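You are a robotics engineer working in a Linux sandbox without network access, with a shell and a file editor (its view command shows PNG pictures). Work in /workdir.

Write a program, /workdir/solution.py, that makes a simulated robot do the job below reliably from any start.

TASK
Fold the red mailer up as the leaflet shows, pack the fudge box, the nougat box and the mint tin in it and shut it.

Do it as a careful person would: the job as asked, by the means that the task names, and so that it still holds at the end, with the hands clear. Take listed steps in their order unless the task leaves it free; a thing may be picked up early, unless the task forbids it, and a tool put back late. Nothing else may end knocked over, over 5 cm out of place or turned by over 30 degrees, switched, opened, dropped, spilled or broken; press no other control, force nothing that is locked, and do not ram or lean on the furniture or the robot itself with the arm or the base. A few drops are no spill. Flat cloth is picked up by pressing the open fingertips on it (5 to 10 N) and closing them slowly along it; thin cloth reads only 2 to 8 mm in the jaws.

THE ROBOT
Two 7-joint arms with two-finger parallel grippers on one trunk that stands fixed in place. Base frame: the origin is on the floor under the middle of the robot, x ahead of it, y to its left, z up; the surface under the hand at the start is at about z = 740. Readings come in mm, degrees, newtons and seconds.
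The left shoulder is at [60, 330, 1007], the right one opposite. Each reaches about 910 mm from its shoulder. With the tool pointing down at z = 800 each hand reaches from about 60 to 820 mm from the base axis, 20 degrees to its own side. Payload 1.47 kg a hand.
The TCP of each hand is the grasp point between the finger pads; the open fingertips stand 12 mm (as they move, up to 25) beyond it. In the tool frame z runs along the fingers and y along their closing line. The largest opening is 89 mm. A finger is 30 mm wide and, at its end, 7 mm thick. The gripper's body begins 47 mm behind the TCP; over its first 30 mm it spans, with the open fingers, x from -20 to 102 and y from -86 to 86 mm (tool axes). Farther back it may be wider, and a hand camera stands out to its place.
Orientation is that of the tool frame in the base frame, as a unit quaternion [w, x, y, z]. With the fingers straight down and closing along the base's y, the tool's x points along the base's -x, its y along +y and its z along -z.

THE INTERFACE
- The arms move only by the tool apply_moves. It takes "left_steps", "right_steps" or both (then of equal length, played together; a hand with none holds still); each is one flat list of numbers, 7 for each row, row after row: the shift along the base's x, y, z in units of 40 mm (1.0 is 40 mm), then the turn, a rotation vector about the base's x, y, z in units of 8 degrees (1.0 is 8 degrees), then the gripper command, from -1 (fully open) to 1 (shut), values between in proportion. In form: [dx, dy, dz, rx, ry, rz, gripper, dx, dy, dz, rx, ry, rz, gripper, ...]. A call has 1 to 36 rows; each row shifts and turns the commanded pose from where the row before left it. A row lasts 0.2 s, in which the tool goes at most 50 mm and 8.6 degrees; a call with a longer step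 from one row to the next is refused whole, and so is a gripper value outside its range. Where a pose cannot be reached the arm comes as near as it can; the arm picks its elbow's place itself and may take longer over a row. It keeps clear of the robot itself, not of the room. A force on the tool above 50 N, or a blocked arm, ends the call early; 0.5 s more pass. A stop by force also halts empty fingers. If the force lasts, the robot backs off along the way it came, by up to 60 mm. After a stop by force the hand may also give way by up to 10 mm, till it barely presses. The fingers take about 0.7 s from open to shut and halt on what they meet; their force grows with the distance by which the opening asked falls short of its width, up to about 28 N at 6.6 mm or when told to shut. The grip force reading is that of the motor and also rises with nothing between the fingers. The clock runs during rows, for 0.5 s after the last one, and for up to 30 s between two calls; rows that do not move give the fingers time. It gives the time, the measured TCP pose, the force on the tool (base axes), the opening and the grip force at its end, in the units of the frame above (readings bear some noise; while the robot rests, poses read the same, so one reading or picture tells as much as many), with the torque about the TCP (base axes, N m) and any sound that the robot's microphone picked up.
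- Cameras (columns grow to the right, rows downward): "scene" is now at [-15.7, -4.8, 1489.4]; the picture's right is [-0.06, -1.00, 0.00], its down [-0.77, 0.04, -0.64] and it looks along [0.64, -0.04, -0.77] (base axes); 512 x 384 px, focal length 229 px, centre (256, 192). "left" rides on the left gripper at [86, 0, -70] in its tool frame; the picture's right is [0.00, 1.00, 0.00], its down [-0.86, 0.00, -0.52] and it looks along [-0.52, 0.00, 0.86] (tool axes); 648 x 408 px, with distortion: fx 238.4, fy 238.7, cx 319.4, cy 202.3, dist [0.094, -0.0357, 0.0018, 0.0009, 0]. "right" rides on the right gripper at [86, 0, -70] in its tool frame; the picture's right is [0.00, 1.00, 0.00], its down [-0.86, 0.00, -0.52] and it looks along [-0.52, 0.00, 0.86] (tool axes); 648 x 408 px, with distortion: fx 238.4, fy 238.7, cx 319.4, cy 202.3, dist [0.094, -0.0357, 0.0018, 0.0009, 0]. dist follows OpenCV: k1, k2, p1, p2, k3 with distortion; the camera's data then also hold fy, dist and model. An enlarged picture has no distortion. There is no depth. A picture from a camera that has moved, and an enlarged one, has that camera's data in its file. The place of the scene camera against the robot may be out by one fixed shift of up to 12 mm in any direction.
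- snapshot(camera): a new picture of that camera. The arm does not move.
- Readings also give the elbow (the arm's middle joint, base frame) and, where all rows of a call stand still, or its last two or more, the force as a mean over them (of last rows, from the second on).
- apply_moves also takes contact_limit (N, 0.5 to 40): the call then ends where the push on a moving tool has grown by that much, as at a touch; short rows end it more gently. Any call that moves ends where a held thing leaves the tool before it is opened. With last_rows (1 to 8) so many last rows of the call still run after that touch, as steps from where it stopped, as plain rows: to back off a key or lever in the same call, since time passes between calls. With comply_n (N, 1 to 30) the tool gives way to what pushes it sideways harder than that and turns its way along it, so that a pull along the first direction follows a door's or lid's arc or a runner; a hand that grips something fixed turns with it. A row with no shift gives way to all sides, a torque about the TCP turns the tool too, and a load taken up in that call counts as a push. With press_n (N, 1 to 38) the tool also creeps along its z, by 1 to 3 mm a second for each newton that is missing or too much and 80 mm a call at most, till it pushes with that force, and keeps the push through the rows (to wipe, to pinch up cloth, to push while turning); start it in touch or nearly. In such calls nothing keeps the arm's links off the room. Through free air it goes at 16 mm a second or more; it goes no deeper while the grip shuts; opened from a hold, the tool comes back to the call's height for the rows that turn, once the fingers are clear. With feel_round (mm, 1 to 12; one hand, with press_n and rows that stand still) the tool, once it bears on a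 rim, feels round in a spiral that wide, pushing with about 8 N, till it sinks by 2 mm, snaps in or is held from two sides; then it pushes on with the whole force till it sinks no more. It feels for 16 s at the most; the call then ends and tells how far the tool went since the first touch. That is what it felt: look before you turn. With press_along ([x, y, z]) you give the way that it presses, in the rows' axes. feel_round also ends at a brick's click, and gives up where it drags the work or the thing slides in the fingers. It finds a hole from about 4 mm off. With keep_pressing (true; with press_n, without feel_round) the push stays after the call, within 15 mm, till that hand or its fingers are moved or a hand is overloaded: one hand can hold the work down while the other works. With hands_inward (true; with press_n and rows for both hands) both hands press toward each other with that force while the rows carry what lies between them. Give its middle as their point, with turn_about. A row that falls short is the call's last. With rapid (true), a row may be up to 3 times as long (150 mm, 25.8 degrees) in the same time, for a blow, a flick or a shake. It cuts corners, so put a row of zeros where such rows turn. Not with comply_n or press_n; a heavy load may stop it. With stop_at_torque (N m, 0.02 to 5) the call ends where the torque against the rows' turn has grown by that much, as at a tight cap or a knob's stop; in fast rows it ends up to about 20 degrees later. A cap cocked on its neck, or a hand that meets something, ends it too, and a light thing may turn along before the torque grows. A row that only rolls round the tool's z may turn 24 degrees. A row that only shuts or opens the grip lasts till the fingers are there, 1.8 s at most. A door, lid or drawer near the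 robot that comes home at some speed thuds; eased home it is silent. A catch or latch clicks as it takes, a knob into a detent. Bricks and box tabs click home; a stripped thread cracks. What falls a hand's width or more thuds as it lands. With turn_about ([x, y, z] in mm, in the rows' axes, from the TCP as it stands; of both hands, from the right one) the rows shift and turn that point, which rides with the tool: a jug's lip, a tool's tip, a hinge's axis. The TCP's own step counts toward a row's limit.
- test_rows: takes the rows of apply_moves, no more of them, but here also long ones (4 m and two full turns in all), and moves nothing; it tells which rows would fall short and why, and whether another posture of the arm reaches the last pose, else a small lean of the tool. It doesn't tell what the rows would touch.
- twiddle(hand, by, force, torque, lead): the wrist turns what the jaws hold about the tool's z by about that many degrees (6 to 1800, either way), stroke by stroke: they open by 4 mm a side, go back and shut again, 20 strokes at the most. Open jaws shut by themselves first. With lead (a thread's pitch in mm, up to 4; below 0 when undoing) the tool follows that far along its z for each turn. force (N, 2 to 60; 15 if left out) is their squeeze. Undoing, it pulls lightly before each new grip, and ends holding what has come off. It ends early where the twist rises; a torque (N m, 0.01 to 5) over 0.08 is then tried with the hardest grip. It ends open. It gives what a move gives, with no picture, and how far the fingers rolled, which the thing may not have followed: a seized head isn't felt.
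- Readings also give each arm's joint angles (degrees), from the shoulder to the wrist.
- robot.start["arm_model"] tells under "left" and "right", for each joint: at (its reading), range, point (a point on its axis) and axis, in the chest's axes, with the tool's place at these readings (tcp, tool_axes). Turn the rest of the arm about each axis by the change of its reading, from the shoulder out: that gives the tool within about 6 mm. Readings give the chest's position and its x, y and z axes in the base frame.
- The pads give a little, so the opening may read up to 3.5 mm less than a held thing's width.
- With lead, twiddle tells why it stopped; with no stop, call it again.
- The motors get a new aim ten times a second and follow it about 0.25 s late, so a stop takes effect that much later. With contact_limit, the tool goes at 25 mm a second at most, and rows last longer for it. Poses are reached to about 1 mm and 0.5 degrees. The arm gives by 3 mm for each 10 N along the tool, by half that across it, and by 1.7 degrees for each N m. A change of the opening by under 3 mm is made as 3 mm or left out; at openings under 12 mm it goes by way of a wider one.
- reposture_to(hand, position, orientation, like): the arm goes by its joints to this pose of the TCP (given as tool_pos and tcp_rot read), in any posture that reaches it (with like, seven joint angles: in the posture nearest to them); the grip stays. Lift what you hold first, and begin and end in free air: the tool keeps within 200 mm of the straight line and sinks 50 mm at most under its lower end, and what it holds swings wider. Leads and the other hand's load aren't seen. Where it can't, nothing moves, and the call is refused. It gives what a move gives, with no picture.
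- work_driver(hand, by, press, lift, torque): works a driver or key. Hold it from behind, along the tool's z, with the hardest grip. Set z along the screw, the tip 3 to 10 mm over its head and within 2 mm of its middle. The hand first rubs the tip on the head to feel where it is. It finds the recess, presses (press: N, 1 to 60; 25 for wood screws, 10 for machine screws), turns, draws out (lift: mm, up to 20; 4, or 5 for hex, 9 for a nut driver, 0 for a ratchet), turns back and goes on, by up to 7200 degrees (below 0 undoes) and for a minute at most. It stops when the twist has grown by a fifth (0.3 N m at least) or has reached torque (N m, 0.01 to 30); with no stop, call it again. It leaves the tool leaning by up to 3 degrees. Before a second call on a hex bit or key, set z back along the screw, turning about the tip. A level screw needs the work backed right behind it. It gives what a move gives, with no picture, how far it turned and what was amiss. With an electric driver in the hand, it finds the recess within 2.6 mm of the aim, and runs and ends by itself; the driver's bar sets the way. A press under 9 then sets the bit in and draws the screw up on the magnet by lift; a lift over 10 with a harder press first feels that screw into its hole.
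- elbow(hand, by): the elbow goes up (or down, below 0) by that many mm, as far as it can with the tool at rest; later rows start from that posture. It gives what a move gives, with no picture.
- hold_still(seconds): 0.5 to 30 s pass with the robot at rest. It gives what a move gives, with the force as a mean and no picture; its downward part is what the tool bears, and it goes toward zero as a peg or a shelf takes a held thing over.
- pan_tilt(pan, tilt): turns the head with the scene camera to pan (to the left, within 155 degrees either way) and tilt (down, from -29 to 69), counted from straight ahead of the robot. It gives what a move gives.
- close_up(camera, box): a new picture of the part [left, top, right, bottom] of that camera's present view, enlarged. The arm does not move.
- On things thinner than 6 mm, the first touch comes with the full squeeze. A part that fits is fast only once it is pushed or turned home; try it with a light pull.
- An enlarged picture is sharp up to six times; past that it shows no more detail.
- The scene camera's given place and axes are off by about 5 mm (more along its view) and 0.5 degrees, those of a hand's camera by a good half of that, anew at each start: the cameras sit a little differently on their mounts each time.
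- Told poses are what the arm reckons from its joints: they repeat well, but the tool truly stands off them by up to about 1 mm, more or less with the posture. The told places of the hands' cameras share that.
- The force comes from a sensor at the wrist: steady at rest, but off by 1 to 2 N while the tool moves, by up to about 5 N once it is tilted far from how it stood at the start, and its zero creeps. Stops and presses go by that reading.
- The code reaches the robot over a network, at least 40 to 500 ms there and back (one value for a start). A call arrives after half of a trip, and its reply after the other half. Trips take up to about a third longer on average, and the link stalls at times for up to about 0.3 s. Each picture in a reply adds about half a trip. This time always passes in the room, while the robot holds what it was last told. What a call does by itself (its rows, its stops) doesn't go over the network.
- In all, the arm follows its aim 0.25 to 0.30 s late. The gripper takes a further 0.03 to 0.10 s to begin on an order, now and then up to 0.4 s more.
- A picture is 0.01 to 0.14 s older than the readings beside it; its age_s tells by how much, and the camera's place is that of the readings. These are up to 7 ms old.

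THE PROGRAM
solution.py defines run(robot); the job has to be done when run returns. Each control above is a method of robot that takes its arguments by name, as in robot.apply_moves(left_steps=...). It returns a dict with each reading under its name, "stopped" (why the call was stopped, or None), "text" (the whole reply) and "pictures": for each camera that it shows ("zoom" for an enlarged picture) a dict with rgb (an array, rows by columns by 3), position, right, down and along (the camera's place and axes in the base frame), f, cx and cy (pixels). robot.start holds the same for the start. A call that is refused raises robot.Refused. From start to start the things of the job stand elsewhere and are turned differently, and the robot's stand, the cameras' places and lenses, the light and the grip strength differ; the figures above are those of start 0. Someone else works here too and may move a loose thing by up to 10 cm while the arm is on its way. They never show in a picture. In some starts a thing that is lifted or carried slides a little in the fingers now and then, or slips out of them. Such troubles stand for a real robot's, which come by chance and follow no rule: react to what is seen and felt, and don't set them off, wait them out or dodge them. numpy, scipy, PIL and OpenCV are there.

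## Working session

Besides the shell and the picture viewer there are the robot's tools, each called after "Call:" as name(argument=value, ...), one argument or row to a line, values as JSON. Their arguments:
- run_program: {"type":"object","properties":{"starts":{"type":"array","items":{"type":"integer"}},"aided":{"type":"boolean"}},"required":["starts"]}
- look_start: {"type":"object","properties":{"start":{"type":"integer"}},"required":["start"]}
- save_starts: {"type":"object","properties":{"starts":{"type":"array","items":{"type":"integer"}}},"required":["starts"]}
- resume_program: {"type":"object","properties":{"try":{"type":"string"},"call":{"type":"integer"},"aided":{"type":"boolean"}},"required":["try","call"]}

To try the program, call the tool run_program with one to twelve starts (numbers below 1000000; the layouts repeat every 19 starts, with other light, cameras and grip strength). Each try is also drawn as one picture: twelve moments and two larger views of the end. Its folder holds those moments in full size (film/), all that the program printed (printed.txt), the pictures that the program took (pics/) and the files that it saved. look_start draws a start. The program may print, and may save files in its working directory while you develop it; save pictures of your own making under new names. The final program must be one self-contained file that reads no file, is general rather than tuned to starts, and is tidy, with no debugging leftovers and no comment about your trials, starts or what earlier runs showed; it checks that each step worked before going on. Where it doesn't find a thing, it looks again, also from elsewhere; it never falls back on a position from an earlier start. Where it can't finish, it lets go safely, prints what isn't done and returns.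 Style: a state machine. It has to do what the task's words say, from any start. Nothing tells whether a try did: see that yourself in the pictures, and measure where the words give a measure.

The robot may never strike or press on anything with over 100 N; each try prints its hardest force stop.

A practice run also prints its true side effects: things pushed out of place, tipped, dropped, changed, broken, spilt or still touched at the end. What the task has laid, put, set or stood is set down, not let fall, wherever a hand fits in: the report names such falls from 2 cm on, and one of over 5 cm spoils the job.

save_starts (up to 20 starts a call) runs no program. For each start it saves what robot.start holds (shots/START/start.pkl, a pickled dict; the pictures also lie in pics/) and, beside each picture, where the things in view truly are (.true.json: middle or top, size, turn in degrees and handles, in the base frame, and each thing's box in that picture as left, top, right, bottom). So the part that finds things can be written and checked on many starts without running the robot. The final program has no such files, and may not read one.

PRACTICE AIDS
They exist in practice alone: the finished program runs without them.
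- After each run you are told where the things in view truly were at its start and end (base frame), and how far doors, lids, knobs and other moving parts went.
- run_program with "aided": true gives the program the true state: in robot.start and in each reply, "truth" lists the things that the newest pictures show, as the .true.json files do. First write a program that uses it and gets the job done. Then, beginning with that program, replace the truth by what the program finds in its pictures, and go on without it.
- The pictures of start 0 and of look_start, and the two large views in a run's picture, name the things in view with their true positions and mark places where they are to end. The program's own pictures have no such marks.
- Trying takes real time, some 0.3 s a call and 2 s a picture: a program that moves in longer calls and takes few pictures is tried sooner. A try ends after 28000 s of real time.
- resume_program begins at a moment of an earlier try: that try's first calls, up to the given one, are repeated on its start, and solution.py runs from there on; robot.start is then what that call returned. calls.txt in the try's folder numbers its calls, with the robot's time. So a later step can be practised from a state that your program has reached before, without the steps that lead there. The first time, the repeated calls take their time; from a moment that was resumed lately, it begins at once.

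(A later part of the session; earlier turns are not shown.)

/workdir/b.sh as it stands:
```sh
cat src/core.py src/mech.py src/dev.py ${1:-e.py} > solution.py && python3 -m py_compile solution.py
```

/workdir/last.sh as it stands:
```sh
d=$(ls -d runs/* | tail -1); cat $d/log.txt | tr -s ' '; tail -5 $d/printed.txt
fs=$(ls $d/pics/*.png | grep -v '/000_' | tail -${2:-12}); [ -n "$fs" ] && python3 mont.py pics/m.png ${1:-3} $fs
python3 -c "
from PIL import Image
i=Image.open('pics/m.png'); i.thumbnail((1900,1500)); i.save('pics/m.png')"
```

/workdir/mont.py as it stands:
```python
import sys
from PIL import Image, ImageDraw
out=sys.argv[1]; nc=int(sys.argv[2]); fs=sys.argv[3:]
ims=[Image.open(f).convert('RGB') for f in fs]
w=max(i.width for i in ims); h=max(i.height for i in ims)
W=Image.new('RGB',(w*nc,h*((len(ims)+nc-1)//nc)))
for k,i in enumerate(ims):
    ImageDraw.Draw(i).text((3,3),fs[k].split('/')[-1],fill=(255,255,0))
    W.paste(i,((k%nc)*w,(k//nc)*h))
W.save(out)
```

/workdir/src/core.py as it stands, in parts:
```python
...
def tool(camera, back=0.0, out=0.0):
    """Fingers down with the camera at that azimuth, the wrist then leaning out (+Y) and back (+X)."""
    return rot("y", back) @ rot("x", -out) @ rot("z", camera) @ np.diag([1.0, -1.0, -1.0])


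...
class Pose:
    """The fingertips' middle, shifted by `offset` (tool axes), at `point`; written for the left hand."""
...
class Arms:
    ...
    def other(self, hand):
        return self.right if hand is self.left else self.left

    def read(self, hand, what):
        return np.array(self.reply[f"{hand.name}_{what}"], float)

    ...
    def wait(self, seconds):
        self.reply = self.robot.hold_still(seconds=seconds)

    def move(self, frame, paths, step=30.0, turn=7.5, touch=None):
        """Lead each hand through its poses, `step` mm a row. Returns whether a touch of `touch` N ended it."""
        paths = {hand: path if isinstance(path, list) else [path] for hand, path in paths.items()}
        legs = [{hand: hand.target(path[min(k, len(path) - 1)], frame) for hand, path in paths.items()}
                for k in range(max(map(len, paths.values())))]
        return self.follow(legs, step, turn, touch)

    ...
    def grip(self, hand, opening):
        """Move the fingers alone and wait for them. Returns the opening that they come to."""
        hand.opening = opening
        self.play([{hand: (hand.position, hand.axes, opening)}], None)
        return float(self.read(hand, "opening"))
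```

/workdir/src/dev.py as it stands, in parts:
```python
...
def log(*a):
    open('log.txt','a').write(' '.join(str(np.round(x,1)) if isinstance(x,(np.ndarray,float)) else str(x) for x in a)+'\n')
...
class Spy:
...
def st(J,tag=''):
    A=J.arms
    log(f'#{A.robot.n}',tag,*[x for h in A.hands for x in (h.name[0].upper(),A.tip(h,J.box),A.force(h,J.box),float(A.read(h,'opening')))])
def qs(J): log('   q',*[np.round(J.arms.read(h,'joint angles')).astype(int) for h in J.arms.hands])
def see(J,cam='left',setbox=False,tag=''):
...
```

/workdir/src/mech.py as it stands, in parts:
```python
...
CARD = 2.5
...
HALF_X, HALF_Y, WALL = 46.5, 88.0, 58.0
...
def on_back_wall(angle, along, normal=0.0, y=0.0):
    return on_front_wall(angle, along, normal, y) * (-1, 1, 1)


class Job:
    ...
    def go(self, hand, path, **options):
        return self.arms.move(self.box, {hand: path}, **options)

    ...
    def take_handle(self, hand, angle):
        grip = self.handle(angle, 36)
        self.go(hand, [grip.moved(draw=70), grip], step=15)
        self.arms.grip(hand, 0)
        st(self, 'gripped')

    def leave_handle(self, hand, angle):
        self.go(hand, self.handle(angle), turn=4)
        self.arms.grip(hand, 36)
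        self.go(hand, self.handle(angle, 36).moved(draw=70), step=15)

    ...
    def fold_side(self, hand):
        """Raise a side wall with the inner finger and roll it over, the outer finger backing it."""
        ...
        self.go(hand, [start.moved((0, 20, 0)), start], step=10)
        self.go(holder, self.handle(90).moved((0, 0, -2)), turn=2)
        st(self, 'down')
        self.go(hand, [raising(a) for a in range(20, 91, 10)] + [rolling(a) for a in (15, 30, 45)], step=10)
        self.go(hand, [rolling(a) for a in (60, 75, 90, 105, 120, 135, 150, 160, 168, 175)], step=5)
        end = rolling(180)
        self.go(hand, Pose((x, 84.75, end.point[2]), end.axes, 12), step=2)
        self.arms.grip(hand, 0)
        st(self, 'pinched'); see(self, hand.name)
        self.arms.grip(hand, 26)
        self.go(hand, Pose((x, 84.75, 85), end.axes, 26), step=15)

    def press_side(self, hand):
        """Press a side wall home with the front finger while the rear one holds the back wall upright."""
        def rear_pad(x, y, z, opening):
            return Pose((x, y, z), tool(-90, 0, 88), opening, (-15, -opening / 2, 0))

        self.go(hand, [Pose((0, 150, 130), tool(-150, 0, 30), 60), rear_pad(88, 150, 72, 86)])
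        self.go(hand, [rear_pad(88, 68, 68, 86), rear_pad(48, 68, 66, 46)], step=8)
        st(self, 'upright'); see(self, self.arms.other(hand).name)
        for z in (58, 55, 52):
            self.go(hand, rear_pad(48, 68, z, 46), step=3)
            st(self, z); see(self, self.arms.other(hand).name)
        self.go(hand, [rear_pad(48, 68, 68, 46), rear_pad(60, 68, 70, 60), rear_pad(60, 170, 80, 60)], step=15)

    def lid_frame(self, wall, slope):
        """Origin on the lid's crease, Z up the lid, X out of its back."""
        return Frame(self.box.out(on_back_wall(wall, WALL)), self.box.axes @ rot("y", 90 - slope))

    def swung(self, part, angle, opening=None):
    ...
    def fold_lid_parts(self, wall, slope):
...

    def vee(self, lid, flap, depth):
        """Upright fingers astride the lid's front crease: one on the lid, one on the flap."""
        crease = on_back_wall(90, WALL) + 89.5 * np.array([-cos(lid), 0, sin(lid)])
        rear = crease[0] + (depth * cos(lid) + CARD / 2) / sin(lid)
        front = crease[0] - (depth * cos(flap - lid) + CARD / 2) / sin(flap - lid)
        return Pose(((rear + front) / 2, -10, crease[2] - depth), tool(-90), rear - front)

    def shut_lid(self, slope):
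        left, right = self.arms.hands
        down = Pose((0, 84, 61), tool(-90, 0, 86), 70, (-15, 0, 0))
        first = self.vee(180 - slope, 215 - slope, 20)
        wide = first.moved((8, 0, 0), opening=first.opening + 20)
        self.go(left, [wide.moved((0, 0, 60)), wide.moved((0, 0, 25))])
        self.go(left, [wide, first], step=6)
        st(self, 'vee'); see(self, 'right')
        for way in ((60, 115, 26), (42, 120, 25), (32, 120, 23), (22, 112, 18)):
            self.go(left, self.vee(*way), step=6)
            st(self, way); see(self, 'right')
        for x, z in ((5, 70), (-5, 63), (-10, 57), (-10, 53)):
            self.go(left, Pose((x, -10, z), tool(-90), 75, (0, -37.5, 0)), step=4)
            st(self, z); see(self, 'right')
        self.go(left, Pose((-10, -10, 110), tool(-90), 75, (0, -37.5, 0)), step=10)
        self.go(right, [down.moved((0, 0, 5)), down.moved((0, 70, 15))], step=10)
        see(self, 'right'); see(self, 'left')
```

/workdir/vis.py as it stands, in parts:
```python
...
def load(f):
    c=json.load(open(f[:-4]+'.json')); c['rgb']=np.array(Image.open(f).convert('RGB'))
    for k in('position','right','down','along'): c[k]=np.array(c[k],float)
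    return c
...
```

View /workdir/pics/m.png

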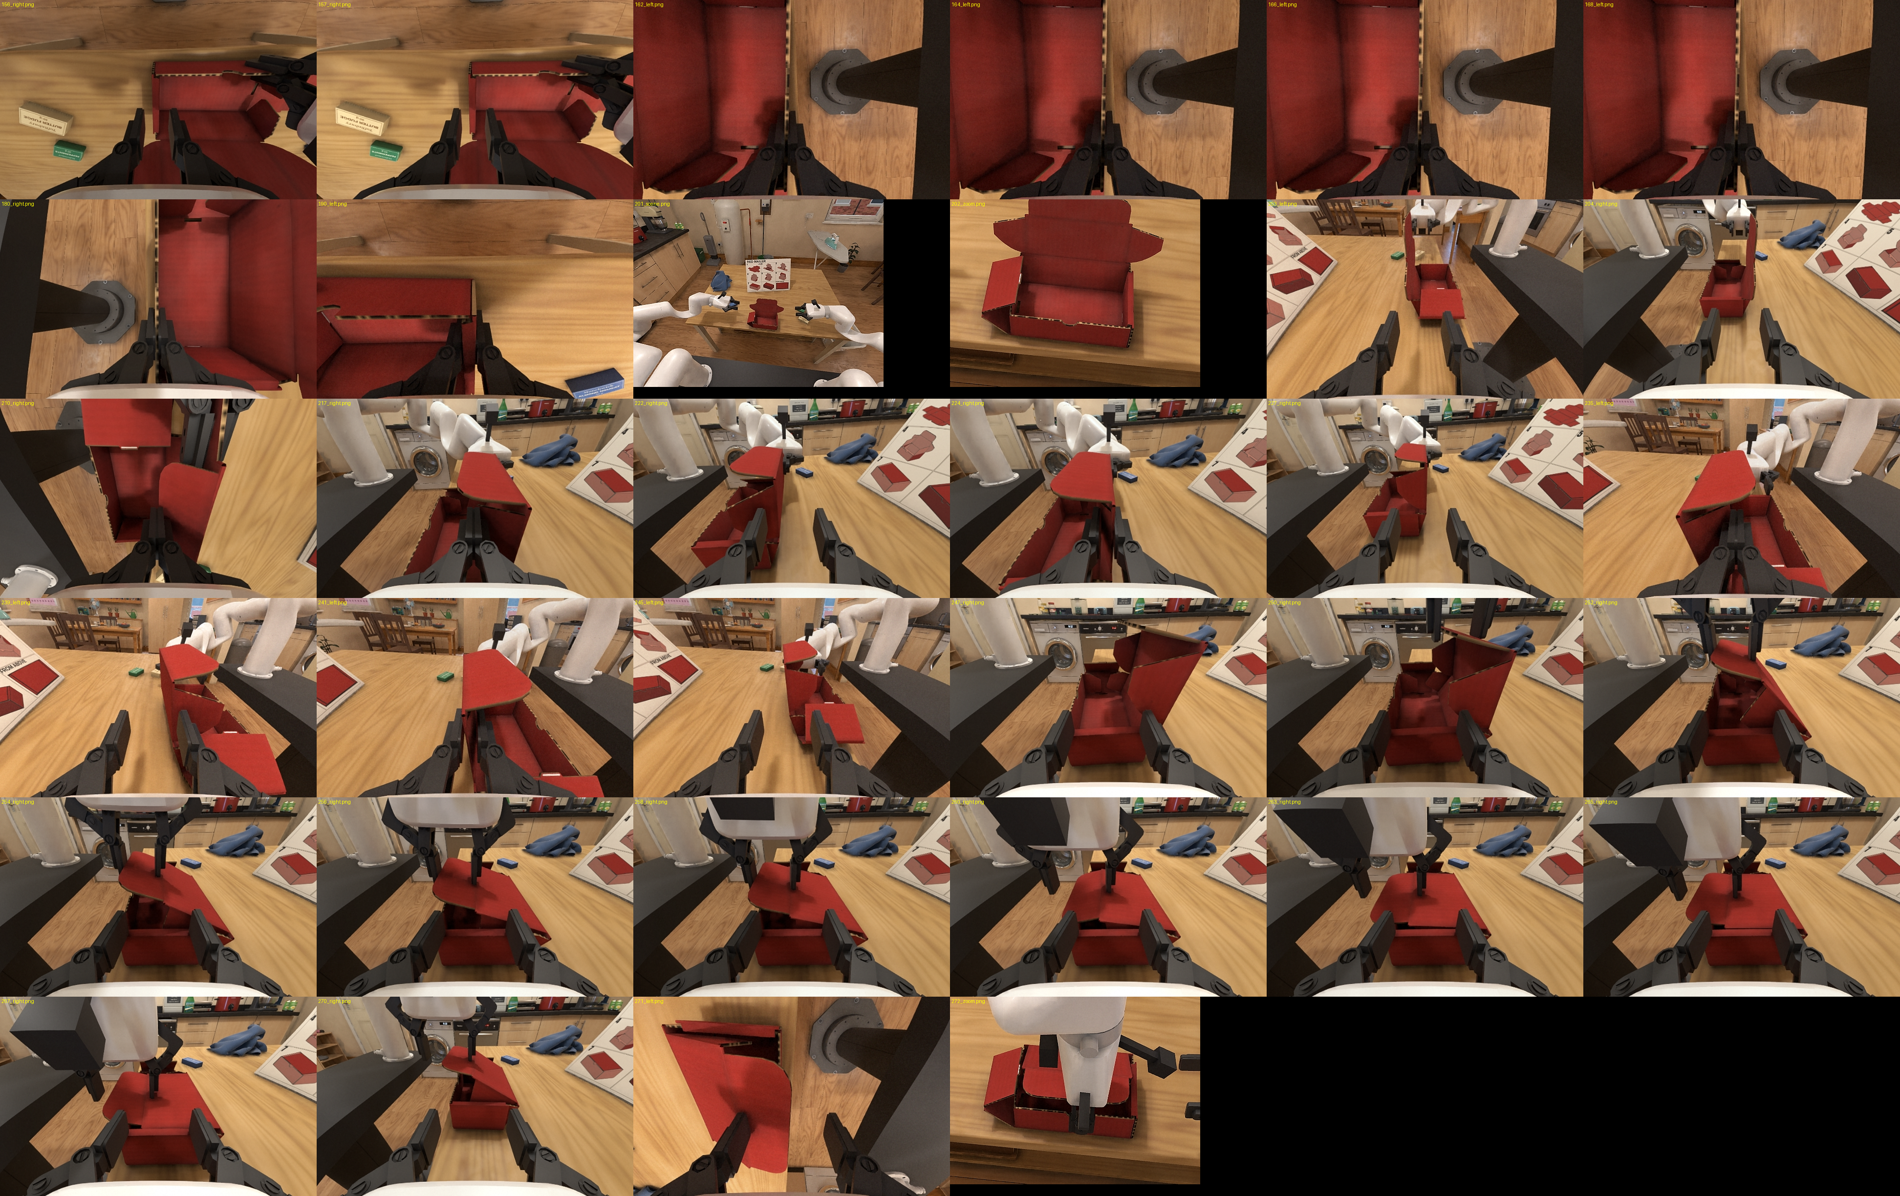

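```bash
cd /workdir
python3 - <<'EOF'
import json,glob
for f in sorted(glob.glob('shots/4/**/*.true.json',recursive=True)):
    d=json.load(open(f))
    L=d if isinstance(d,list) else d.get('things',d)
    for t in L:
        if 'ear' in t['name'] or 'back' in t['name'] or 'front wall' in t['name']: print(f[-22:],json.dumps(t)[:420])
from PIL import Image
ims=[Image.open(f'runs/031_start4/pics/{n}.png').convert('RGB') for n in ('157_right','162_left','180_right','202_zoom')]
W=Image.new('RGB',(1944,1224))
for k,i in enumerate(ims): W.paste(i.resize((972,612),Image.LANCZOS).point(lambda v:int(255*(v/255)**0.7)),((k%2)*972,(k//2)*612))
W.save('pics/m.png')
EOF
```

```text
ics/000_left.true.json {"name": "red mailer left front ear", "centre": [398.0, 81.0, 741.0], "handles": [[403.0, 95.0, 741.0]], "moves": "turns", "axis": [1.0, -0.05, 0.0], "pivot": [395.0, 61.0, 741.0], "now": -0.0, "shut_open": [90.0, 0.0], "box": [245, 69, 281, 116]}
ics/000_left.true.json {"name": "red mailer right front ear", "centre": [388.0, -129.0, 741.0], "handles": [[391.0, -143.0, 741.0]], "moves": "turns", "axis": [-1.0, 0.05, 0.0], "pivot": [387.0, -109.0, 741.0], "now": -0.0, "shut_open": [90.0, 0.0], "box": [69, 58, 117, 104]}
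ics/000_left.true.json {"name": "red mailer left back ear", "centre": [546.0, 74.0, 741.0], "handles": [[543.0, 88.0, 741.0]], "moves": "turns", "axis": [1.0, -0.05, 0.0], "pivot": [547.0, 54.0, 741.0], "now": 0.0, "shut_open": [90.0, 0.0], "box": [257, 180, 284, 208]}
ics/000_left.true.json {"name": "red mailer right back ear", "centre": [536.0, -136.0, 741.0], "handles": [[531.0, -150.0, 741.0]], "moves": "turns", "axis": [-1.0, 0.05, 0.0], "pivot": [539.0, -116.0, 741.0], "now": 0.0, "shut_open": [90.0, 0.0], "box": [115, 173, 154, 204]}
ics/000_left.true.json {"name": "red mailer front wall", "centre": [392.0, -24.0, 741.0], "moves": "turns", "axis": [0.05, 1.0, 0.0], "pivot": [420.0, -25.0, 741.0], "now": -0.0, "shut_open": [90.0, 0.0], "box": [99, 55, 251, 117]}
cs/000_right.true.json {"name": "red mailer left front ear", "centre": [398.0, 81.0, 741.0], "handles": [[403.0, 95.0, 741.0]], "moves": "turns", "axis": [1.0, -0.05, 0.0], "pivot": [395.0, 61.0, 741.0], "now": -0.0, "shut_open": [90.0, 0.0], "box": [497, 78, 541, 121]}
cs/000_right.true.json {"name": "red mailer right front ear", "centre": [388.0, -129.0, 741.0], "handles": [[391.0, -143.0, 741.0]], "moves": "turns", "axis": [-1.0, 0.05, 0.0], "pivot": [387.0, -109.0, 741.0], "now": -0.0, "shut_open": [90.0, 0.0], "box": [348, 74, 383, 117]}
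cs/000_right.true.json {"name": "red mailer left back ear", "centre": [546.0, 74.0, 741.0], "handles": [[543.0, 88.0, 741.0]], "moves": "turns", "axis": [1.0, -0.05, 0.0], "pivot": [547.0, 54.0, 741.0], "now": 0.0, "shut_open": [90.0, 0.0], "box": [458, 181, 495, 209]}
cs/000_right.true.json {"name": "red mailer right back ear", "centre": [536.0, -136.0, 741.0], "handles": [[531.0, -150.0, 741.0]], "moves": "turns", "axis": [-1.0, 0.05, 0.0], "pivot": [539.0, -116.0, 741.0], "now": 0.0, "shut_open": [90.0, 0.0], "box": [340, 178, 366, 205]}
cs/000_right.true.json {"name": "red mailer front wall", "centre": [392.0, -24.0, 741.0], "moves": "turns", "axis": [0.05, 1.0, 0.0], "pivot": [420.0, -25.0, 741.0], "now": -0.0, "shut_open": [90.0, 0.0], "box": [376, 69, 515, 124]}
cs/000_scene.true.json {"name": "red mailer left front ear", "centre": [398.0, 81.0, 741.0], "handles": [[403.0, 95.0, 741.0]], "moves": "turns", "axis": [1.0, -0.05, 0.0], "pivot": [395.0, 61.0, 741.0], "now": -0.0, "shut_open": [90.0, 0.0], "box": [240, 253, 253, 268]}
cs/000_scene.true.json {"name": "red mailer right front ear", "centre": [388.0, -129.0, 741.0], "handles": [[391.0, -143.0, 741.0]], "moves": "turns", "axis": [-1.0, 0.05, 0.0], "pivot": [387.0, -109.0, 741.0], "now": -0.0, "shut_open": [90.0, 0.0], "box": [299, 261, 312, 275]}
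cs/000_scene.true.json {"name": "red mailer left back ear", "centre": [546.0, 74.0, 741.0], "handles": [[543.0, 88.0, 741.0]], "moves": "turns", "axis": [1.0, -0.05, 0.0], "pivot": [547.0, 54.0, 741.0], "now": 0.0, "shut_open": [90.0, 0.0], "box": [247, 222, 259, 233]}
cs/000_scene.true.json {"name": "red mailer right back ear", "centre": [536.0, -136.0, 741.0], "handles": [[531.0, -150.0, 741.0]], "moves": "turns", "axis": [-1.0, 0.05, 0.0], "pivot": [539.0, -116.0, 741.0], "now": 0.0, "shut_open": [90.0, 0.0], "box": [300, 227, 311, 239]}
cs/000_scene.true.json {"name": "red mailer front wall", "centre": [392.0, -24.0, 741.0], "moves": "turns", "axis": [0.05, 1.0, 0.0], "pivot": [420.0, -25.0, 741.0], "now": -0.0, "shut_open": [90.0, 0.0], "box": [251, 254, 300, 275]}
```

View /workdir/pics/m.png

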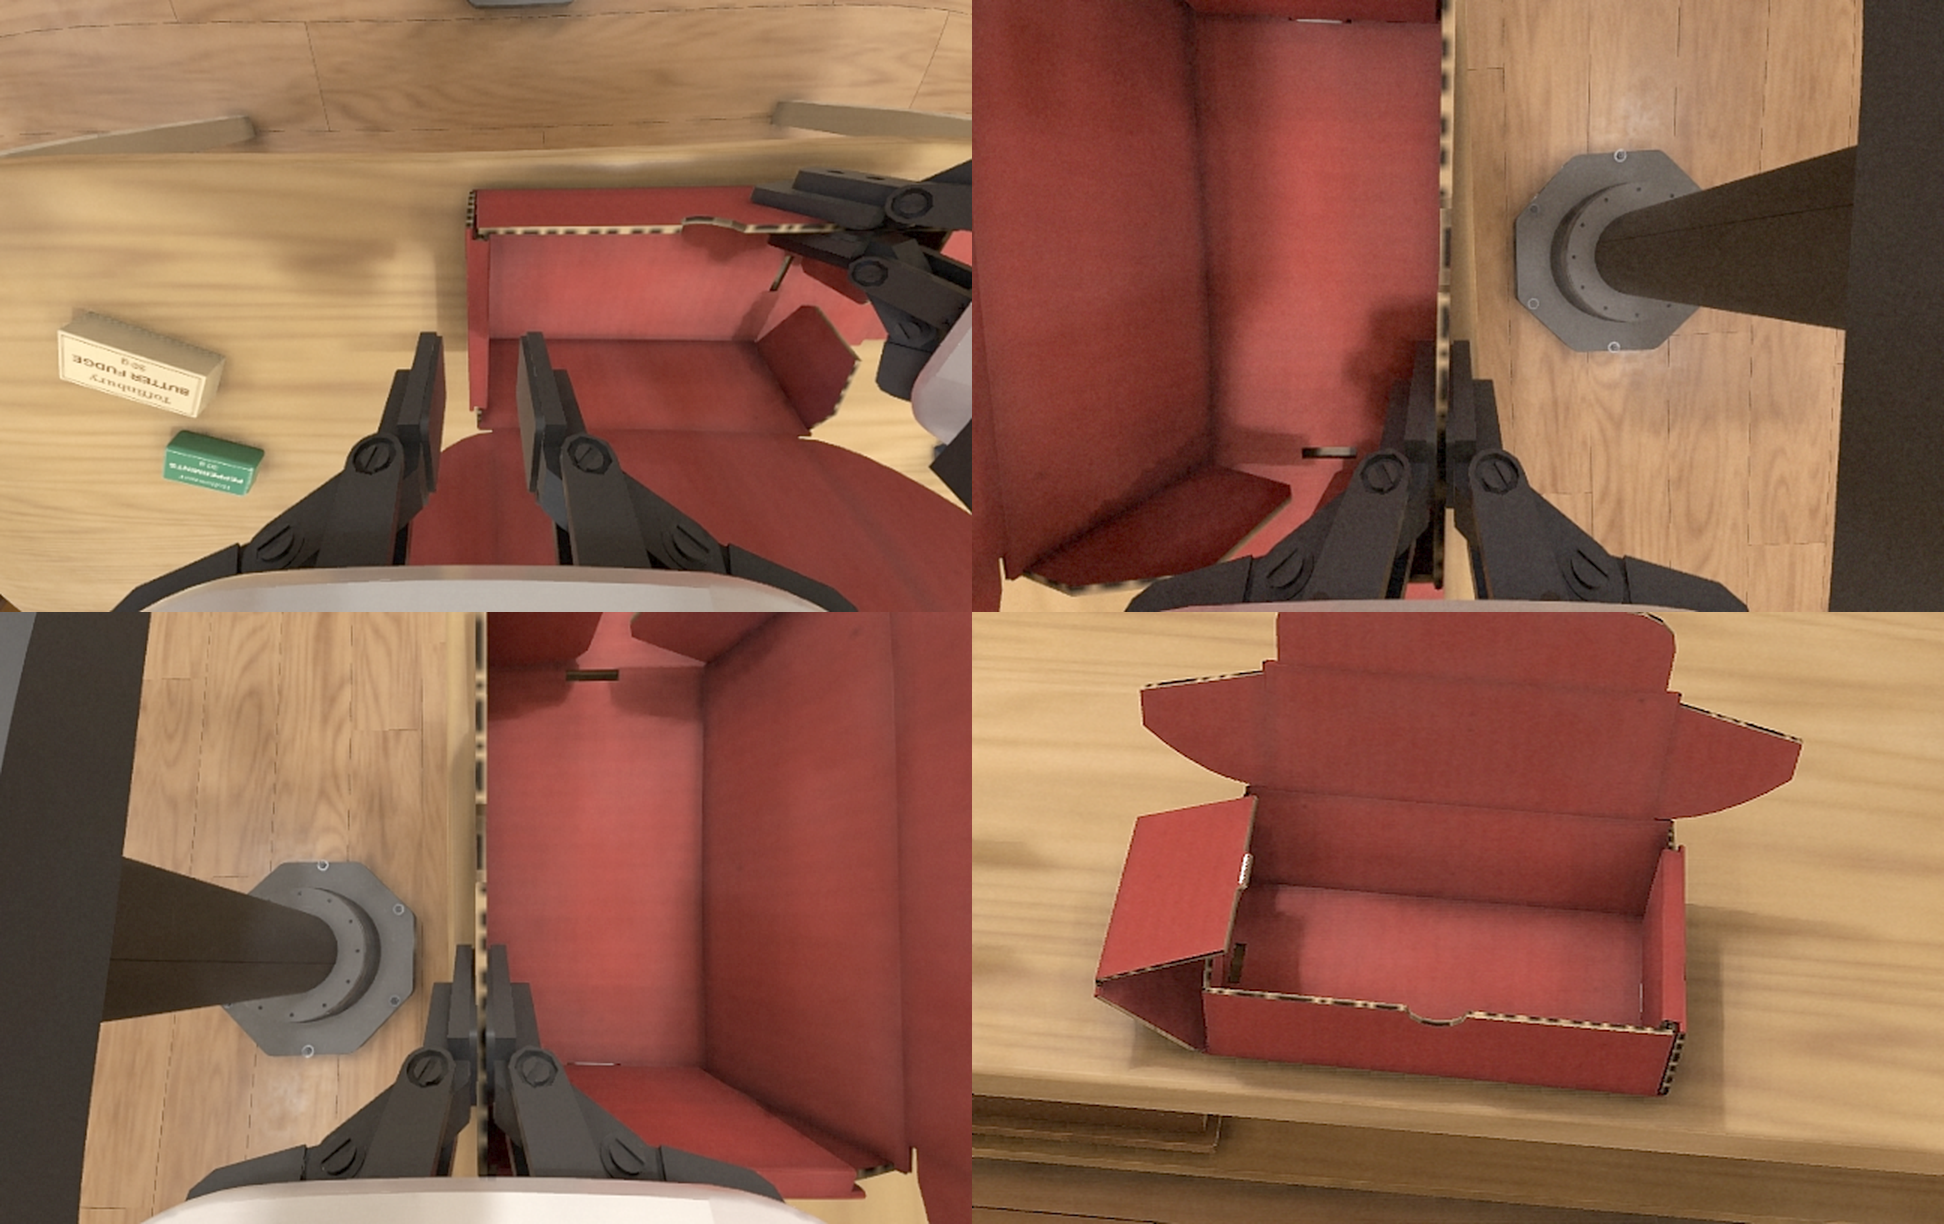

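```bash
cd /workdir
python3 - <<'EOF'
s=open('src/mech.py').read()
i=s.index("        st(self, 'pinched')"); j=s.index('    def lid_frame(')
s=s[:i]+'''        st(self, 'pinched')
        for down in (4, 8, 12, 16):
            self.go(hand, Pose((x, 84.75, end.point[2] - down), end.axes, 0), step=2)
            st(self, down); see(self, holder.name)
        self.arms.grip(hand, 26)
        self.go(hand, Pose((x, 84.75, 85), end.axes, 26), step=15)
        see(self, hand.name)

    def right_back_wall(self, hand):
        """Push the back wall upright from behind."""
        def behind(angle, y=66.0):
            return Pose(on_back_wall(angle, 38, -CARD / 2, y), tool(-90, 0, 80), 0, (0, 13, 0))

        self.go(hand, [behind(55, 165), behind(55)], step=20)
        self.go(hand, [behind(75), behind(93)], step=4)
        st(self, 'upright'); see(self, self.arms.other(hand).name)
        self.arms.wait(5)
        self.go(hand, [behind(70), behind(65, 165)], step=15)
        see(self, self.arms.other(hand).name)

'''+s[j:]
s=s.replace('''    def vee(self, lid, flap, depth):''','''    def vee(self, lid, flap, depth, wall=88.0):''').replace("crease = on_back_wall(90, WALL) + 89.5","crease = on_back_wall(wall, WALL) + 89.5")
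s=s.replace("first = self.vee(180 - slope, 215 - slope, 20)","first = self.vee(180 - slope, 215 - slope, 20, wall)").replace("def shut_lid(self, slope):","def shut_lid(self, wall, slope):")
open('src/mech.py','w').write(s)
EOF
cat > e.py <<'EOF'
def run(robot):
    try: main(robot)
    except Trouble as e: log('TROUBLE',e)
def main(robot):
    J=Job(Spy(robot)); A=J.arms; T=A.robot.T; L,R=A.left,A.right
    see(J,'left',setbox=True); st(J); qs(J)
    J.right_back_wall(R)
    J.go(R,[Pose((-10,220,120),tool(-90,0,35),0),Pose((-10,220,120),tool(-180,0,20),0)]); qs(J)
    J.fold_side(R)
    J.leave_handle(L,90)
    high=Pose((0,230,200),tool(-90,0,35),0)
    A.move(J.box,{L:high,R:high})
    J.take_handle(R,90)
    J.go(L,Pose((-8,230,120),tool(-180,0,20),0))
    J.fold_side(L)
    J.go(L,high)
    J.leave_handle(R,90)
    A.move(J.box,{R:Pose((40,200,130),tool(-90,0,80),44),L:Pose((40,200,130),tool(-90,0,80),44)}); qs(J)
    see(J,'scene',setbox=True); see(J,'left'); see(J,'right')
    bw=T['red mailer back wall']['now']; lid=T['red mailer lid']['now']; log(bw,lid)
    if bw<80 or T['red mailer left outer wall']['now']<85: return
    J.fold_lid_parts(bw,bw+lid); qs(J)
    see(J,'right',setbox=True)
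    bw=T['red mailer back wall']['now']
    J.shut_lid(bw,bw+T['red mailer lid']['now'])
    see(J,'scene')
EOF
bash b.sh; sed -n '98,104p' runs/022_start4/calls.txt
```

```text
98 188.2 s hold_still
99 190.2 s apply_moves
100 191.4 s apply_moves
101 191.5 s snapshot
102 195.4 s apply_moves
103 195.4 s snapshot
104 196.7 s apply_moves
```

Call:
resume_program(
  try="runs/022_start4",
  call=101,
  aided=true,
)

```text
start 4: the program ran to its end; ended at 394 s after 127 calls; force stops 0; side effects: none; picture: runs/032_start4/film.png
truly, at the start (base frame, mm): red mailer middle [467.0, -27.0, 741.0], turned -93.0 degrees; fudge box middle [488.0, -294.0, 750.0], turned -120.0 degrees; red mailer inside top [471.0, -28.0, 743.0], turned -93.0 degrees; nougat box middle [579.0, 291.0, 749.0], turned 122.0 degrees; mint tin middle [584.0, -289.0, 749.0], turned -118.0 degrees; red mailer left inner wall middle [476.0, 154.0, 741.0], turned to -0.0 degrees (shut 90.0, open 0.0); red mailer left wall top middle [474.0, 122.0, 741.0], turned to -0.0 degrees (shut 90.0, open 0.0); red mailer left outer wall middle [473.0, 90.0, 741.0], turned to -0.0 degrees (shut 90.0, open 0.0); red mailer left front ear middle [398.0, 81.0, 741.0], turned to -0.0 degrees (shut 90.0, open 0.0); red mailer right inner wall middle [458.0, -209.0, 741.0], turned to -0.0 degrees (shut 90.0, open 0.0); red mailer right wall top middle [460.0, -177.0, 741.0], turned to -0.0 degrees (shut 90.0, open 0.0); red mailer right outer wall middle [461.0, -145.0, 741.0], turned to -0.0 degrees (shut 90.0, open 0.0); red mailer right front ear middle [388.0, -129.0, 741.0], turned to -0.0 degrees (shut 90.0, open 0.0); red mailer left back ear middle [546.0, 74.0, 741.0],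 turned to 0.0 degrees (shut 90.0, open 0.0); red mailer right back ear middle [536.0, -136.0, 741.0], turned to 0.0 degrees (shut 90.0, open 0.0); red mailer front wall middle [392.0, -24.0, 741.0], turned to -0.0 degrees (shut 90.0, open 0.0)
truly, at the end (base frame, mm): red mailer middle [431.0, 0.0, 741.0], turned -90.0 degrees; nougat box middle [579.0, 291.0, 749.0], turned 122.0 degrees; mint tin middle [584.0, -289.0, 749.0], turned -118.0 degrees; red mailer tuck flap middle [389.0, 0.0, 803.0], turned to 103.6 degrees (shut 90.0, open 0.0); red mailer lid middle [434.0, 0.0, 814.0], turned to 70.2 degrees (shut 90.0, open 0.0); red mailer right wall top middle [431.0, -85.0, 799.0], turned to 94.3 degrees (shut 90.0, open 0.0); red mailer front wall middle [384.0, 0.0, 770.0], turned to 89.2 degrees (shut 90.0, open 0.0); red mailer right outer wall middle [431.0, -88.0, 771.0], turned to 89.5 degrees (shut 90.0, open 0.0); red mailer right lid wing middle [427.0, -75.0, 794.0], turned to 94.8 degrees (shut 90.0, open 0.0); red mailer right inner wall middle [431.0, -81.0, 771.0], turned to 85.0 degrees (shut 90.0, open 0.0); red mailer right front ear middle [404.0, -85.0, 769.0], turned to 89.4 degrees (shut 90.0, open 0.0); red mailer left lid wing middle [427.0, 75.0, 794.0], turned to 95.9 degrees (shut 90.0, open 0.0); red mailer left wall top middle [431.0, 86.0, 800.0], turned to 82.2 degrees (shut 90.0, open 0.0); red mailer back wall middle [477.0, 0.0, 771.0], turned to 90.9 degrees (shut 90.0, open 0.0); red mailer left front ear middle [404.0, 85.0, 769.0], turned to 89.4 degrees (shut 90.0, open 0.0); red mailer left inner wall middle [431.0, 82.0, 772.0], turned to 97.0 degrees (shut 90.0, open 0.0)
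truly, parts that move: red mailer left inner wall turns from 90 (shut) to 0 (open) degrees: -0 at the start, -0 to 100.9 on the way, 97 at the end; red mailer left wall top turns from 90 (shut) to 0 (open) degrees: -0 at the start, -0 to 89.4 on the way, 82.2 at the end; red mailer left outer wall turns from 90 (shut) to 0 (open) degrees: -0 at the start, -0 to 90.4 on the way, 89.6 at the end; red mailer left front ear turns from 90 (shut) to 0 (open) degrees: -0 at the start, -0 to 148.1 on the way, 89.4 at the end; red mailer right inner wall turns from 90 (shut) to 0 (open) degrees: -0 at the start, -0 to 110.1 on the way, 85 at the end; red mailer right wall top turns from 90 (shut) to 0 (open) degrees: -0 at the start, -0.3 to 94.3 on the way, 94.3 at the end; red mailer right outer wall turns from 90 (shut) to 0 (open) degrees: -0 at the start, -0.1 to 90.5 on the way, 89.5 at the end; red mailer right front ear turns from 90 (shut) to 0 (open) degrees: -0 at the start, -0 to 150.8 on the way, 89.4 at the end
```

```bash
cd /workdir && bash last.sh 6 18 | grep -v JOINT | sed -E 's/ (lbe|lfe|rbe|rfe)=(8[4-9]|90)//g' | cut -c1-150
```

```text
#1 see off [433. -1. 2.] -1.0 tilt 0 bw=72 fw=90 low=0 lwt=0 riw=0 rlw=-0 row=0 rwt=0
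#1 L [-46.1 41.4 25. ] [-0.3 0.2 0.5] 2.8 R [ 27.6 182.8 41.5] [0.1 0.6 0.3] 0.0
 q [ 29 9 8 144 58 22 -108] [ 92 -69 -111 148 -31 20 -76]
#3 upright L [-47.9 41.6 24.5] [-2.6 0.9 0.1] 3.1 R [62.5 65.3 48.5] [ 6.4 1.1 21.7] 0.0
#4 see off [-3. -1.1 2. ] -2.0 tilt 0 bw=84 fw=90 low=0 lid=14 rlw=-0 row=0 rwt=0
#7 see off [0. 0. 2.] 0.0 tilt 0 bw=82 fw=90 low=0 lwt=0 riw=0 rlw=-0 row=0 rwt=0
 q [ 29 9 8 144 58 22 -108] [ 89 -67 -77 144 -54 63 -130]
#11 see rolled off [ 1. -1. 23.] 0.0 tilt 14 bw=81 fw=90 llw=-0 low=14 lwt=0 lid=14 riw=0 row=0 rwt=0
#13 down L [-45.5 39.6 29.1] [-2.4 0.8 9.5] 3.1 R [ -8.4 206.8 6.2] [0.4 0.5 0. ] 0.0
#17 pinched L [-46. 41. 24.5] [ 0.5 2.9 -3.4] 3.1 R [-6.5 84. 21. ] [-2.2 2.8 10.1] 9.6
#18 4 L [-46. 41.1 24.4] [ 0.8 2.9 -3.7] 3.1 R [-6.7 84. 19.7] [-2.6 5.1 17.2] 9.6
#19 see off [1. 1. 2.] 0.0 tilt 0 bw=81 fw=90 low=1 riw=103 rlw=-0 row=90 rwt=77
#20 8 L [-46. 41.2 24.4] [ 0.6 3.2 -3.8] 3.1 R [-6.1 83.8 17.5] [-3.3 5.8 19.3] 9.6
#21 see off [1. 1. 2.] 0.0 tilt 0 bw=81 fw=90 low=1 riw=102 rlw=-0 row=90 rwt=78
#22 12 L [-46. 41.4 24.4] [ 1.2 3.2 -4.4] 3.1 R [-6. 83.7 17.4] [-6. 10.7 31.6] 9.6
#23 see off [1. 2. 2.] 0.0 tilt 0 bw=81 fw=90 low=1 riw=101 rlw=-0 row=90 rwt=80
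#24 16 L [-45.8 41.7 24.6] [ 1.2 4. -3.7] 2.8 R [-5.7 83.4 15.8] [-6.2 9.6 33.6] 9.6
#25 see off [1. 2. 2.] 0.0 tilt 0 bw=84 fw=90 low=1 riw=99 rlw=-0 row=90 rwt=82
#28 see off [1. 0. 3.] 0.0 tilt 1 fw=89 low=1 lid=12 riw=98 rlw=-0 row=90 rwt=81
#34 gripped L [ 0.4 230.5 199.9] [-0.2 0.5 0. ] 0.0 R [-45.5 39.7 27.9] [0.2 0.4 0.8] 2.8
#38 see rolled off [ 0. 0. 14.] 0.0 tilt 7 bw=88 fw=90 liw=0 lwt=0 lid=13 riw=98 rlw=-0 row=90 rwt=81
#40 down L [ -7. 207.9 6.3] [-0.2 0.9 -0.4] 0.0 R [-45.7 38.6 28. ] [-1.2 1.3 4.7] 2.8
#44 pinched L [-7. 81.9 21.9] [-3.2 -0.6 12.6] 18.0 R [-46. 38.6 27.3] [ 0.5 -0.2 3.6] 2.8
#45 4 L [-7. 81.8 21.9] [-6.3 2.2 23.3] 18.0 R [-46. 38.5 27.3] [ 1. -0.5 3. ] 3.1
#46 see off [-0. 1. 1.] 0.0 tilt 0 fw=90 liw=86 llw=8 low=90 lwt=81 riw=98 row=90 rwt=81
#47 8 L [-7. 81.6 21.9] [-9.2 4.7 33.7] 18.0 R [-46.1 38.6 27.3] [ 1.8 -0.2 2.5] 3.1
#48 see off [-0. 1. 1.] 0.0 tilt 0 fw=90 liw=88 llw=8 low=90 lwt=79 riw=98 row=90 rwt=81
#49 12 L [-6. 85.7 12.2] [-2.8 4.2 19.1] 9.3 R [-46.2 38.5 27.4] [ 1.7 -1.3 2. ] 2.8
#50 see off [-0. 1. 2.] 0.0 tilt 0 fw=90 liw=99 low=90 lwt=82 riw=98 row=90 rwt=81
#51 16 L [-5.9 85.6 10.2] [-4.9 6.6 24.4] 9.3 R [-46.3 38.6 27.3] [ 1. -0. 3.2] 2.8
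#52 see off [-0. 1. 1.] 0.0 tilt 0 fw=90 liw=98 low=90 lwt=82 riw=98 row=90 rwt=81
#55 see off [-0. 1. 2.] 0.0 tilt 0 fw=90 liw=97 llw=9 low=90 lwt=82 riw=98 row=90 rwt=81
 q [ 92 -74 -106 132 8 49 -111] [ 84 -96 -103 134 -22 49 -88]
#62 see off [0. 0. 1.] 0.0 tilt 0 liw=97 llw=9 low=90 lwt=82 riw=98 rlw=-0 row=90 rwt=81
#63 see off [0. 0. 1.] 0.0 tilt 0 liw=97 llw=9 low=90 lwt=82 riw=98 rlw=-0 row=90 rwt=81
#64 see off [0. 0. 1.] 0.0 tilt 0 liw=97 llw=9 low=90 lwt=82 riw=98 rlw=-0 row=90 rwt=81
89.3 -0.5
#67 lid held L [ 48.5 59.6 114.6] [-0.5 1.1 0.2] 2.8 R [ 91.3 169.3 219. ] [-0.1 0.1 0.5] 0.0
#69 flap creased L [ 49.5 59.9 114.1] [1. 1.2 0.1] 3.1 R [ 14.4 -12. 113.8] [-2.1 0. 3.5] 0.0
#70 see off [-1. -0. 4.] 0.0 tilt 3 bw=90 fw=90 liw=97 llw=0 low=90 lwt=82 lid=2 riw=98 rlw=-0 rwt=81 tf=143
#75 wing creased L [ 49.1 60.4 114.2] [ 0.2 2.3 -0.1] 2.8 R [ 11.4 44.6 112.5] [-0.3 1.8 0.7] 0.0
#76 see off [-1. 1. 3.] 0.0 tilt 2 liw=97 llw=1 lwt=82 lid=1 riw=98 rlw=137 row=90 rwt=81 tf=84
#80 see off [-1. -0. 3.] 0.0 tilt 2 liw=97 llw=0 low=90 lwt=82 lid=1 riw=98 rlw=70 row=90 rwt=81 tf=84
#81 wing L [ 48.9 60.5 114.2] [-0.1 2.6 0. ] 2.8 R [ 43.8 45.5 111.1] [-0.3 2.2 0.8] 12.4
#82 see off [-1. 1. 3.] 0.0 tilt 2 liw=97 llw=1 low=90 lwt=82 lid=1 riw=98 rlw=163 row=90 rwt=81 tf=84
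#85 see off [-1. -0. 3.] 0.0 tilt 2 bw=90 liw=97 llw=1 low=90 lwt=82 lid=1 rlw=95 rwt=81 tf=84
#87 held down L [ 48.5 59.9 114.2] [-1. 1.1 0. ] 2.8 R [-0.8 80.6 75.9] [-0.4 2.1 15.1] 70.1
#91 wing creased L [ 11.1 44.2 112.8] [-1.2 2.5 0. ] 0.0 R [-0.8 81. 75.7] [-0.4 1.8 14.6] 70.4
#92 see off [-2. 1. 4.] 1.0 tilt 1 liw=97 llw=144 low=90 lwt=82 lid=-0 riw=85 rlw=95 row=90 rwt=94 tf=84
#96 see off [-2. 2. 1.] 1.0 tilt 0 bw=89 fw=90 liw=97 llw=73 low=90 lwt=82 lid=-0 riw=85 rlw=95 row=90 rwt=94
#97 wing L [ 44.2 45.6 111.6] [-1.4 1.8 0. ] 13.3 R [-0.9 80.3 75.7] [ 0. 0.3 14.5] 70.1
#98 see off [-2. 1. 2.] 1.0 tilt 1 liw=97 llw=166 lwt=82 lid=-1 riw=85 rlw=95 row=90 rwt=94 tf=84
#101 see off [-1. 1. 1.] 1.0 tilt 0 bw=89 fw=90 llw=96 low=90 lwt=82 lid=-0 riw=85 rlw=95 row=90 rwt=94 tf=84
 q [100 -45 -90 123 6 51 -85] [ 96 -100 -117 141 -20 28 -101]
#103 see off [-2. 1. 1.] 1.0 tilt 0 bw=89 fw=90 liw=97 llw=96 lwt=82 lid=-0 riw=85 rlw=95 row=90 rwt=94 tf=84
#105 vee L [ 33.3 -10.7 128.1] [-0.4 -0.2 1.4] 31.6 R [-0.1 81.2 75.7] [ 0.6 0.6 14.2] 70.1
#106 see off [0. 0. 1.] 0.0 tilt 0 bw=89 fw=90 liw=97 llw=96 lwt=82 lid=3 riw=85 rlw=95 row=90 rwt=94 tf=126
#107 (60, 115, 26) L [ 3.8 -10.9 112.1] [ 2.5 -1.1 2.9] 36.0 R [-0.1 81.2 75.7] [ 0.5 0.5 14.1] 70.1
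#108 see off [0. 0. 1.] 0.0 tilt 0 bw=91 fw=90 liw=97 llw=96 lwt=82 lid=23 riw=85 rlw=95 row=90 rwt=94 tf=118
#109 (42, 120, 25) L [ -5.9 -11.5 97.3] [-0.5 1.2 6.6] 36.0 R [-0.1 81.2 75.7] [ 0.7 0.4 14. ] 70.1
#110 see off [0. 0. 1.] 0.0 tilt 0 bw=91 fw=90 liw=97 llw=96 lwt=82 lid=40 riw=85 rlw=95 row=90 rwt=94 tf=122
#111 (32, 120, 23) L [ -9.1 -11.6 86.8] [-0.9 0.7 7.2] 43.1 R [-0.1 81.2 75.7] [ 0.7 0.3 14. ] 70.1
#112 see off [0. 0. 1.] 0.0 tilt 0 bw=91 fw=90 liw=97 llw=96 lwt=82 lid=50 riw=85 rlw=95 row=90 rwt=94 tf=119
#113 (22, 112, 18) L [-10.4 -11.9 77.9] [0.5 0.8 6.6] 51.5 R [-0.1 81.2 75.7] [ 0.5 0.4 14.3] 70.1
#114 see off [0. 0. 1.] 0.0 tilt 0 bw=91 fw=90 liw=97 llw=96 lwt=82 lid=58 riw=85 rlw=95 row=90 rwt=94 tf=116
#115 70 L [-30.3 -11.5 72.1] [ 3.8 -0.2 3.1] 76.3 R [-0.1 81.2 75.7] [ 0.7 0.6 14.3] 70.1
#116 see off [0. 0. 1.] 0.0 tilt 0 bw=91 fw=90 liw=97 llw=96 lwt=82 lid=70 riw=85 rlw=95 row=90 rwt=94 tf=104
#117 63 L [-41.2 -10.8 64.4] [2.8 0.3 3.4] 76.0 R [-0.1 81.2 75.7] [ 0.6 0.3 14.3] 70.1
#118 see off [0. 0. 1.] 0.0 tilt 0 bw=91 fw=90 liw=97 llw=96 lwt=82 lid=84 riw=85 rlw=95 row=90 rwt=94 tf=96
#119 57 L [-46.1 -10.7 58.7] [2.1 0.2 3.5] 76.0 R [-0.1 81.1 75.7] [ 0.7 0.1 14.1] 70.1
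#120 see off [0. 0. 1.] 0.0 tilt 0 bw=91 fw=89 liw=97 llw=96 lwt=82 lid=91 riw=85 rlw=95 row=90 rwt=94 tf=89
#121 53 L [-45.7 -10.5 57.1] [2.3 3. 9.2] 76.9 R [-0.2 81.2 75.7] [ 0.3 0.2 14.3] 70.1
#122 see off [0. 0. 1.] 0.0 tilt 0 bw=91 fw=89 liw=97 llw=96 lwt=82 lid=92 riw=85 rlw=95 row=90 rwt=94 tf=88
#125 see off [0. 0. 1.] 0.0 tilt 0 bw=91 fw=89 liw=97 llw=96 lwt=82 lid=70 riw=85 rlw=95 row=90 rwt=94 tf=104
#126 see off [0. 0. 1.] 0.0 tilt 0 bw=91 fw=89 llw=96 lwt=82 lid=70 riw=85 rlw=95 row=90 rwt=94 tf=104
#127 see off [0. 0. 1.] 0.0 tilt 0 bw=91 fw=89 llw=96 lwt=82 lid=70 riw=85 rlw=95 row=90 rwt=94 tf=104
```

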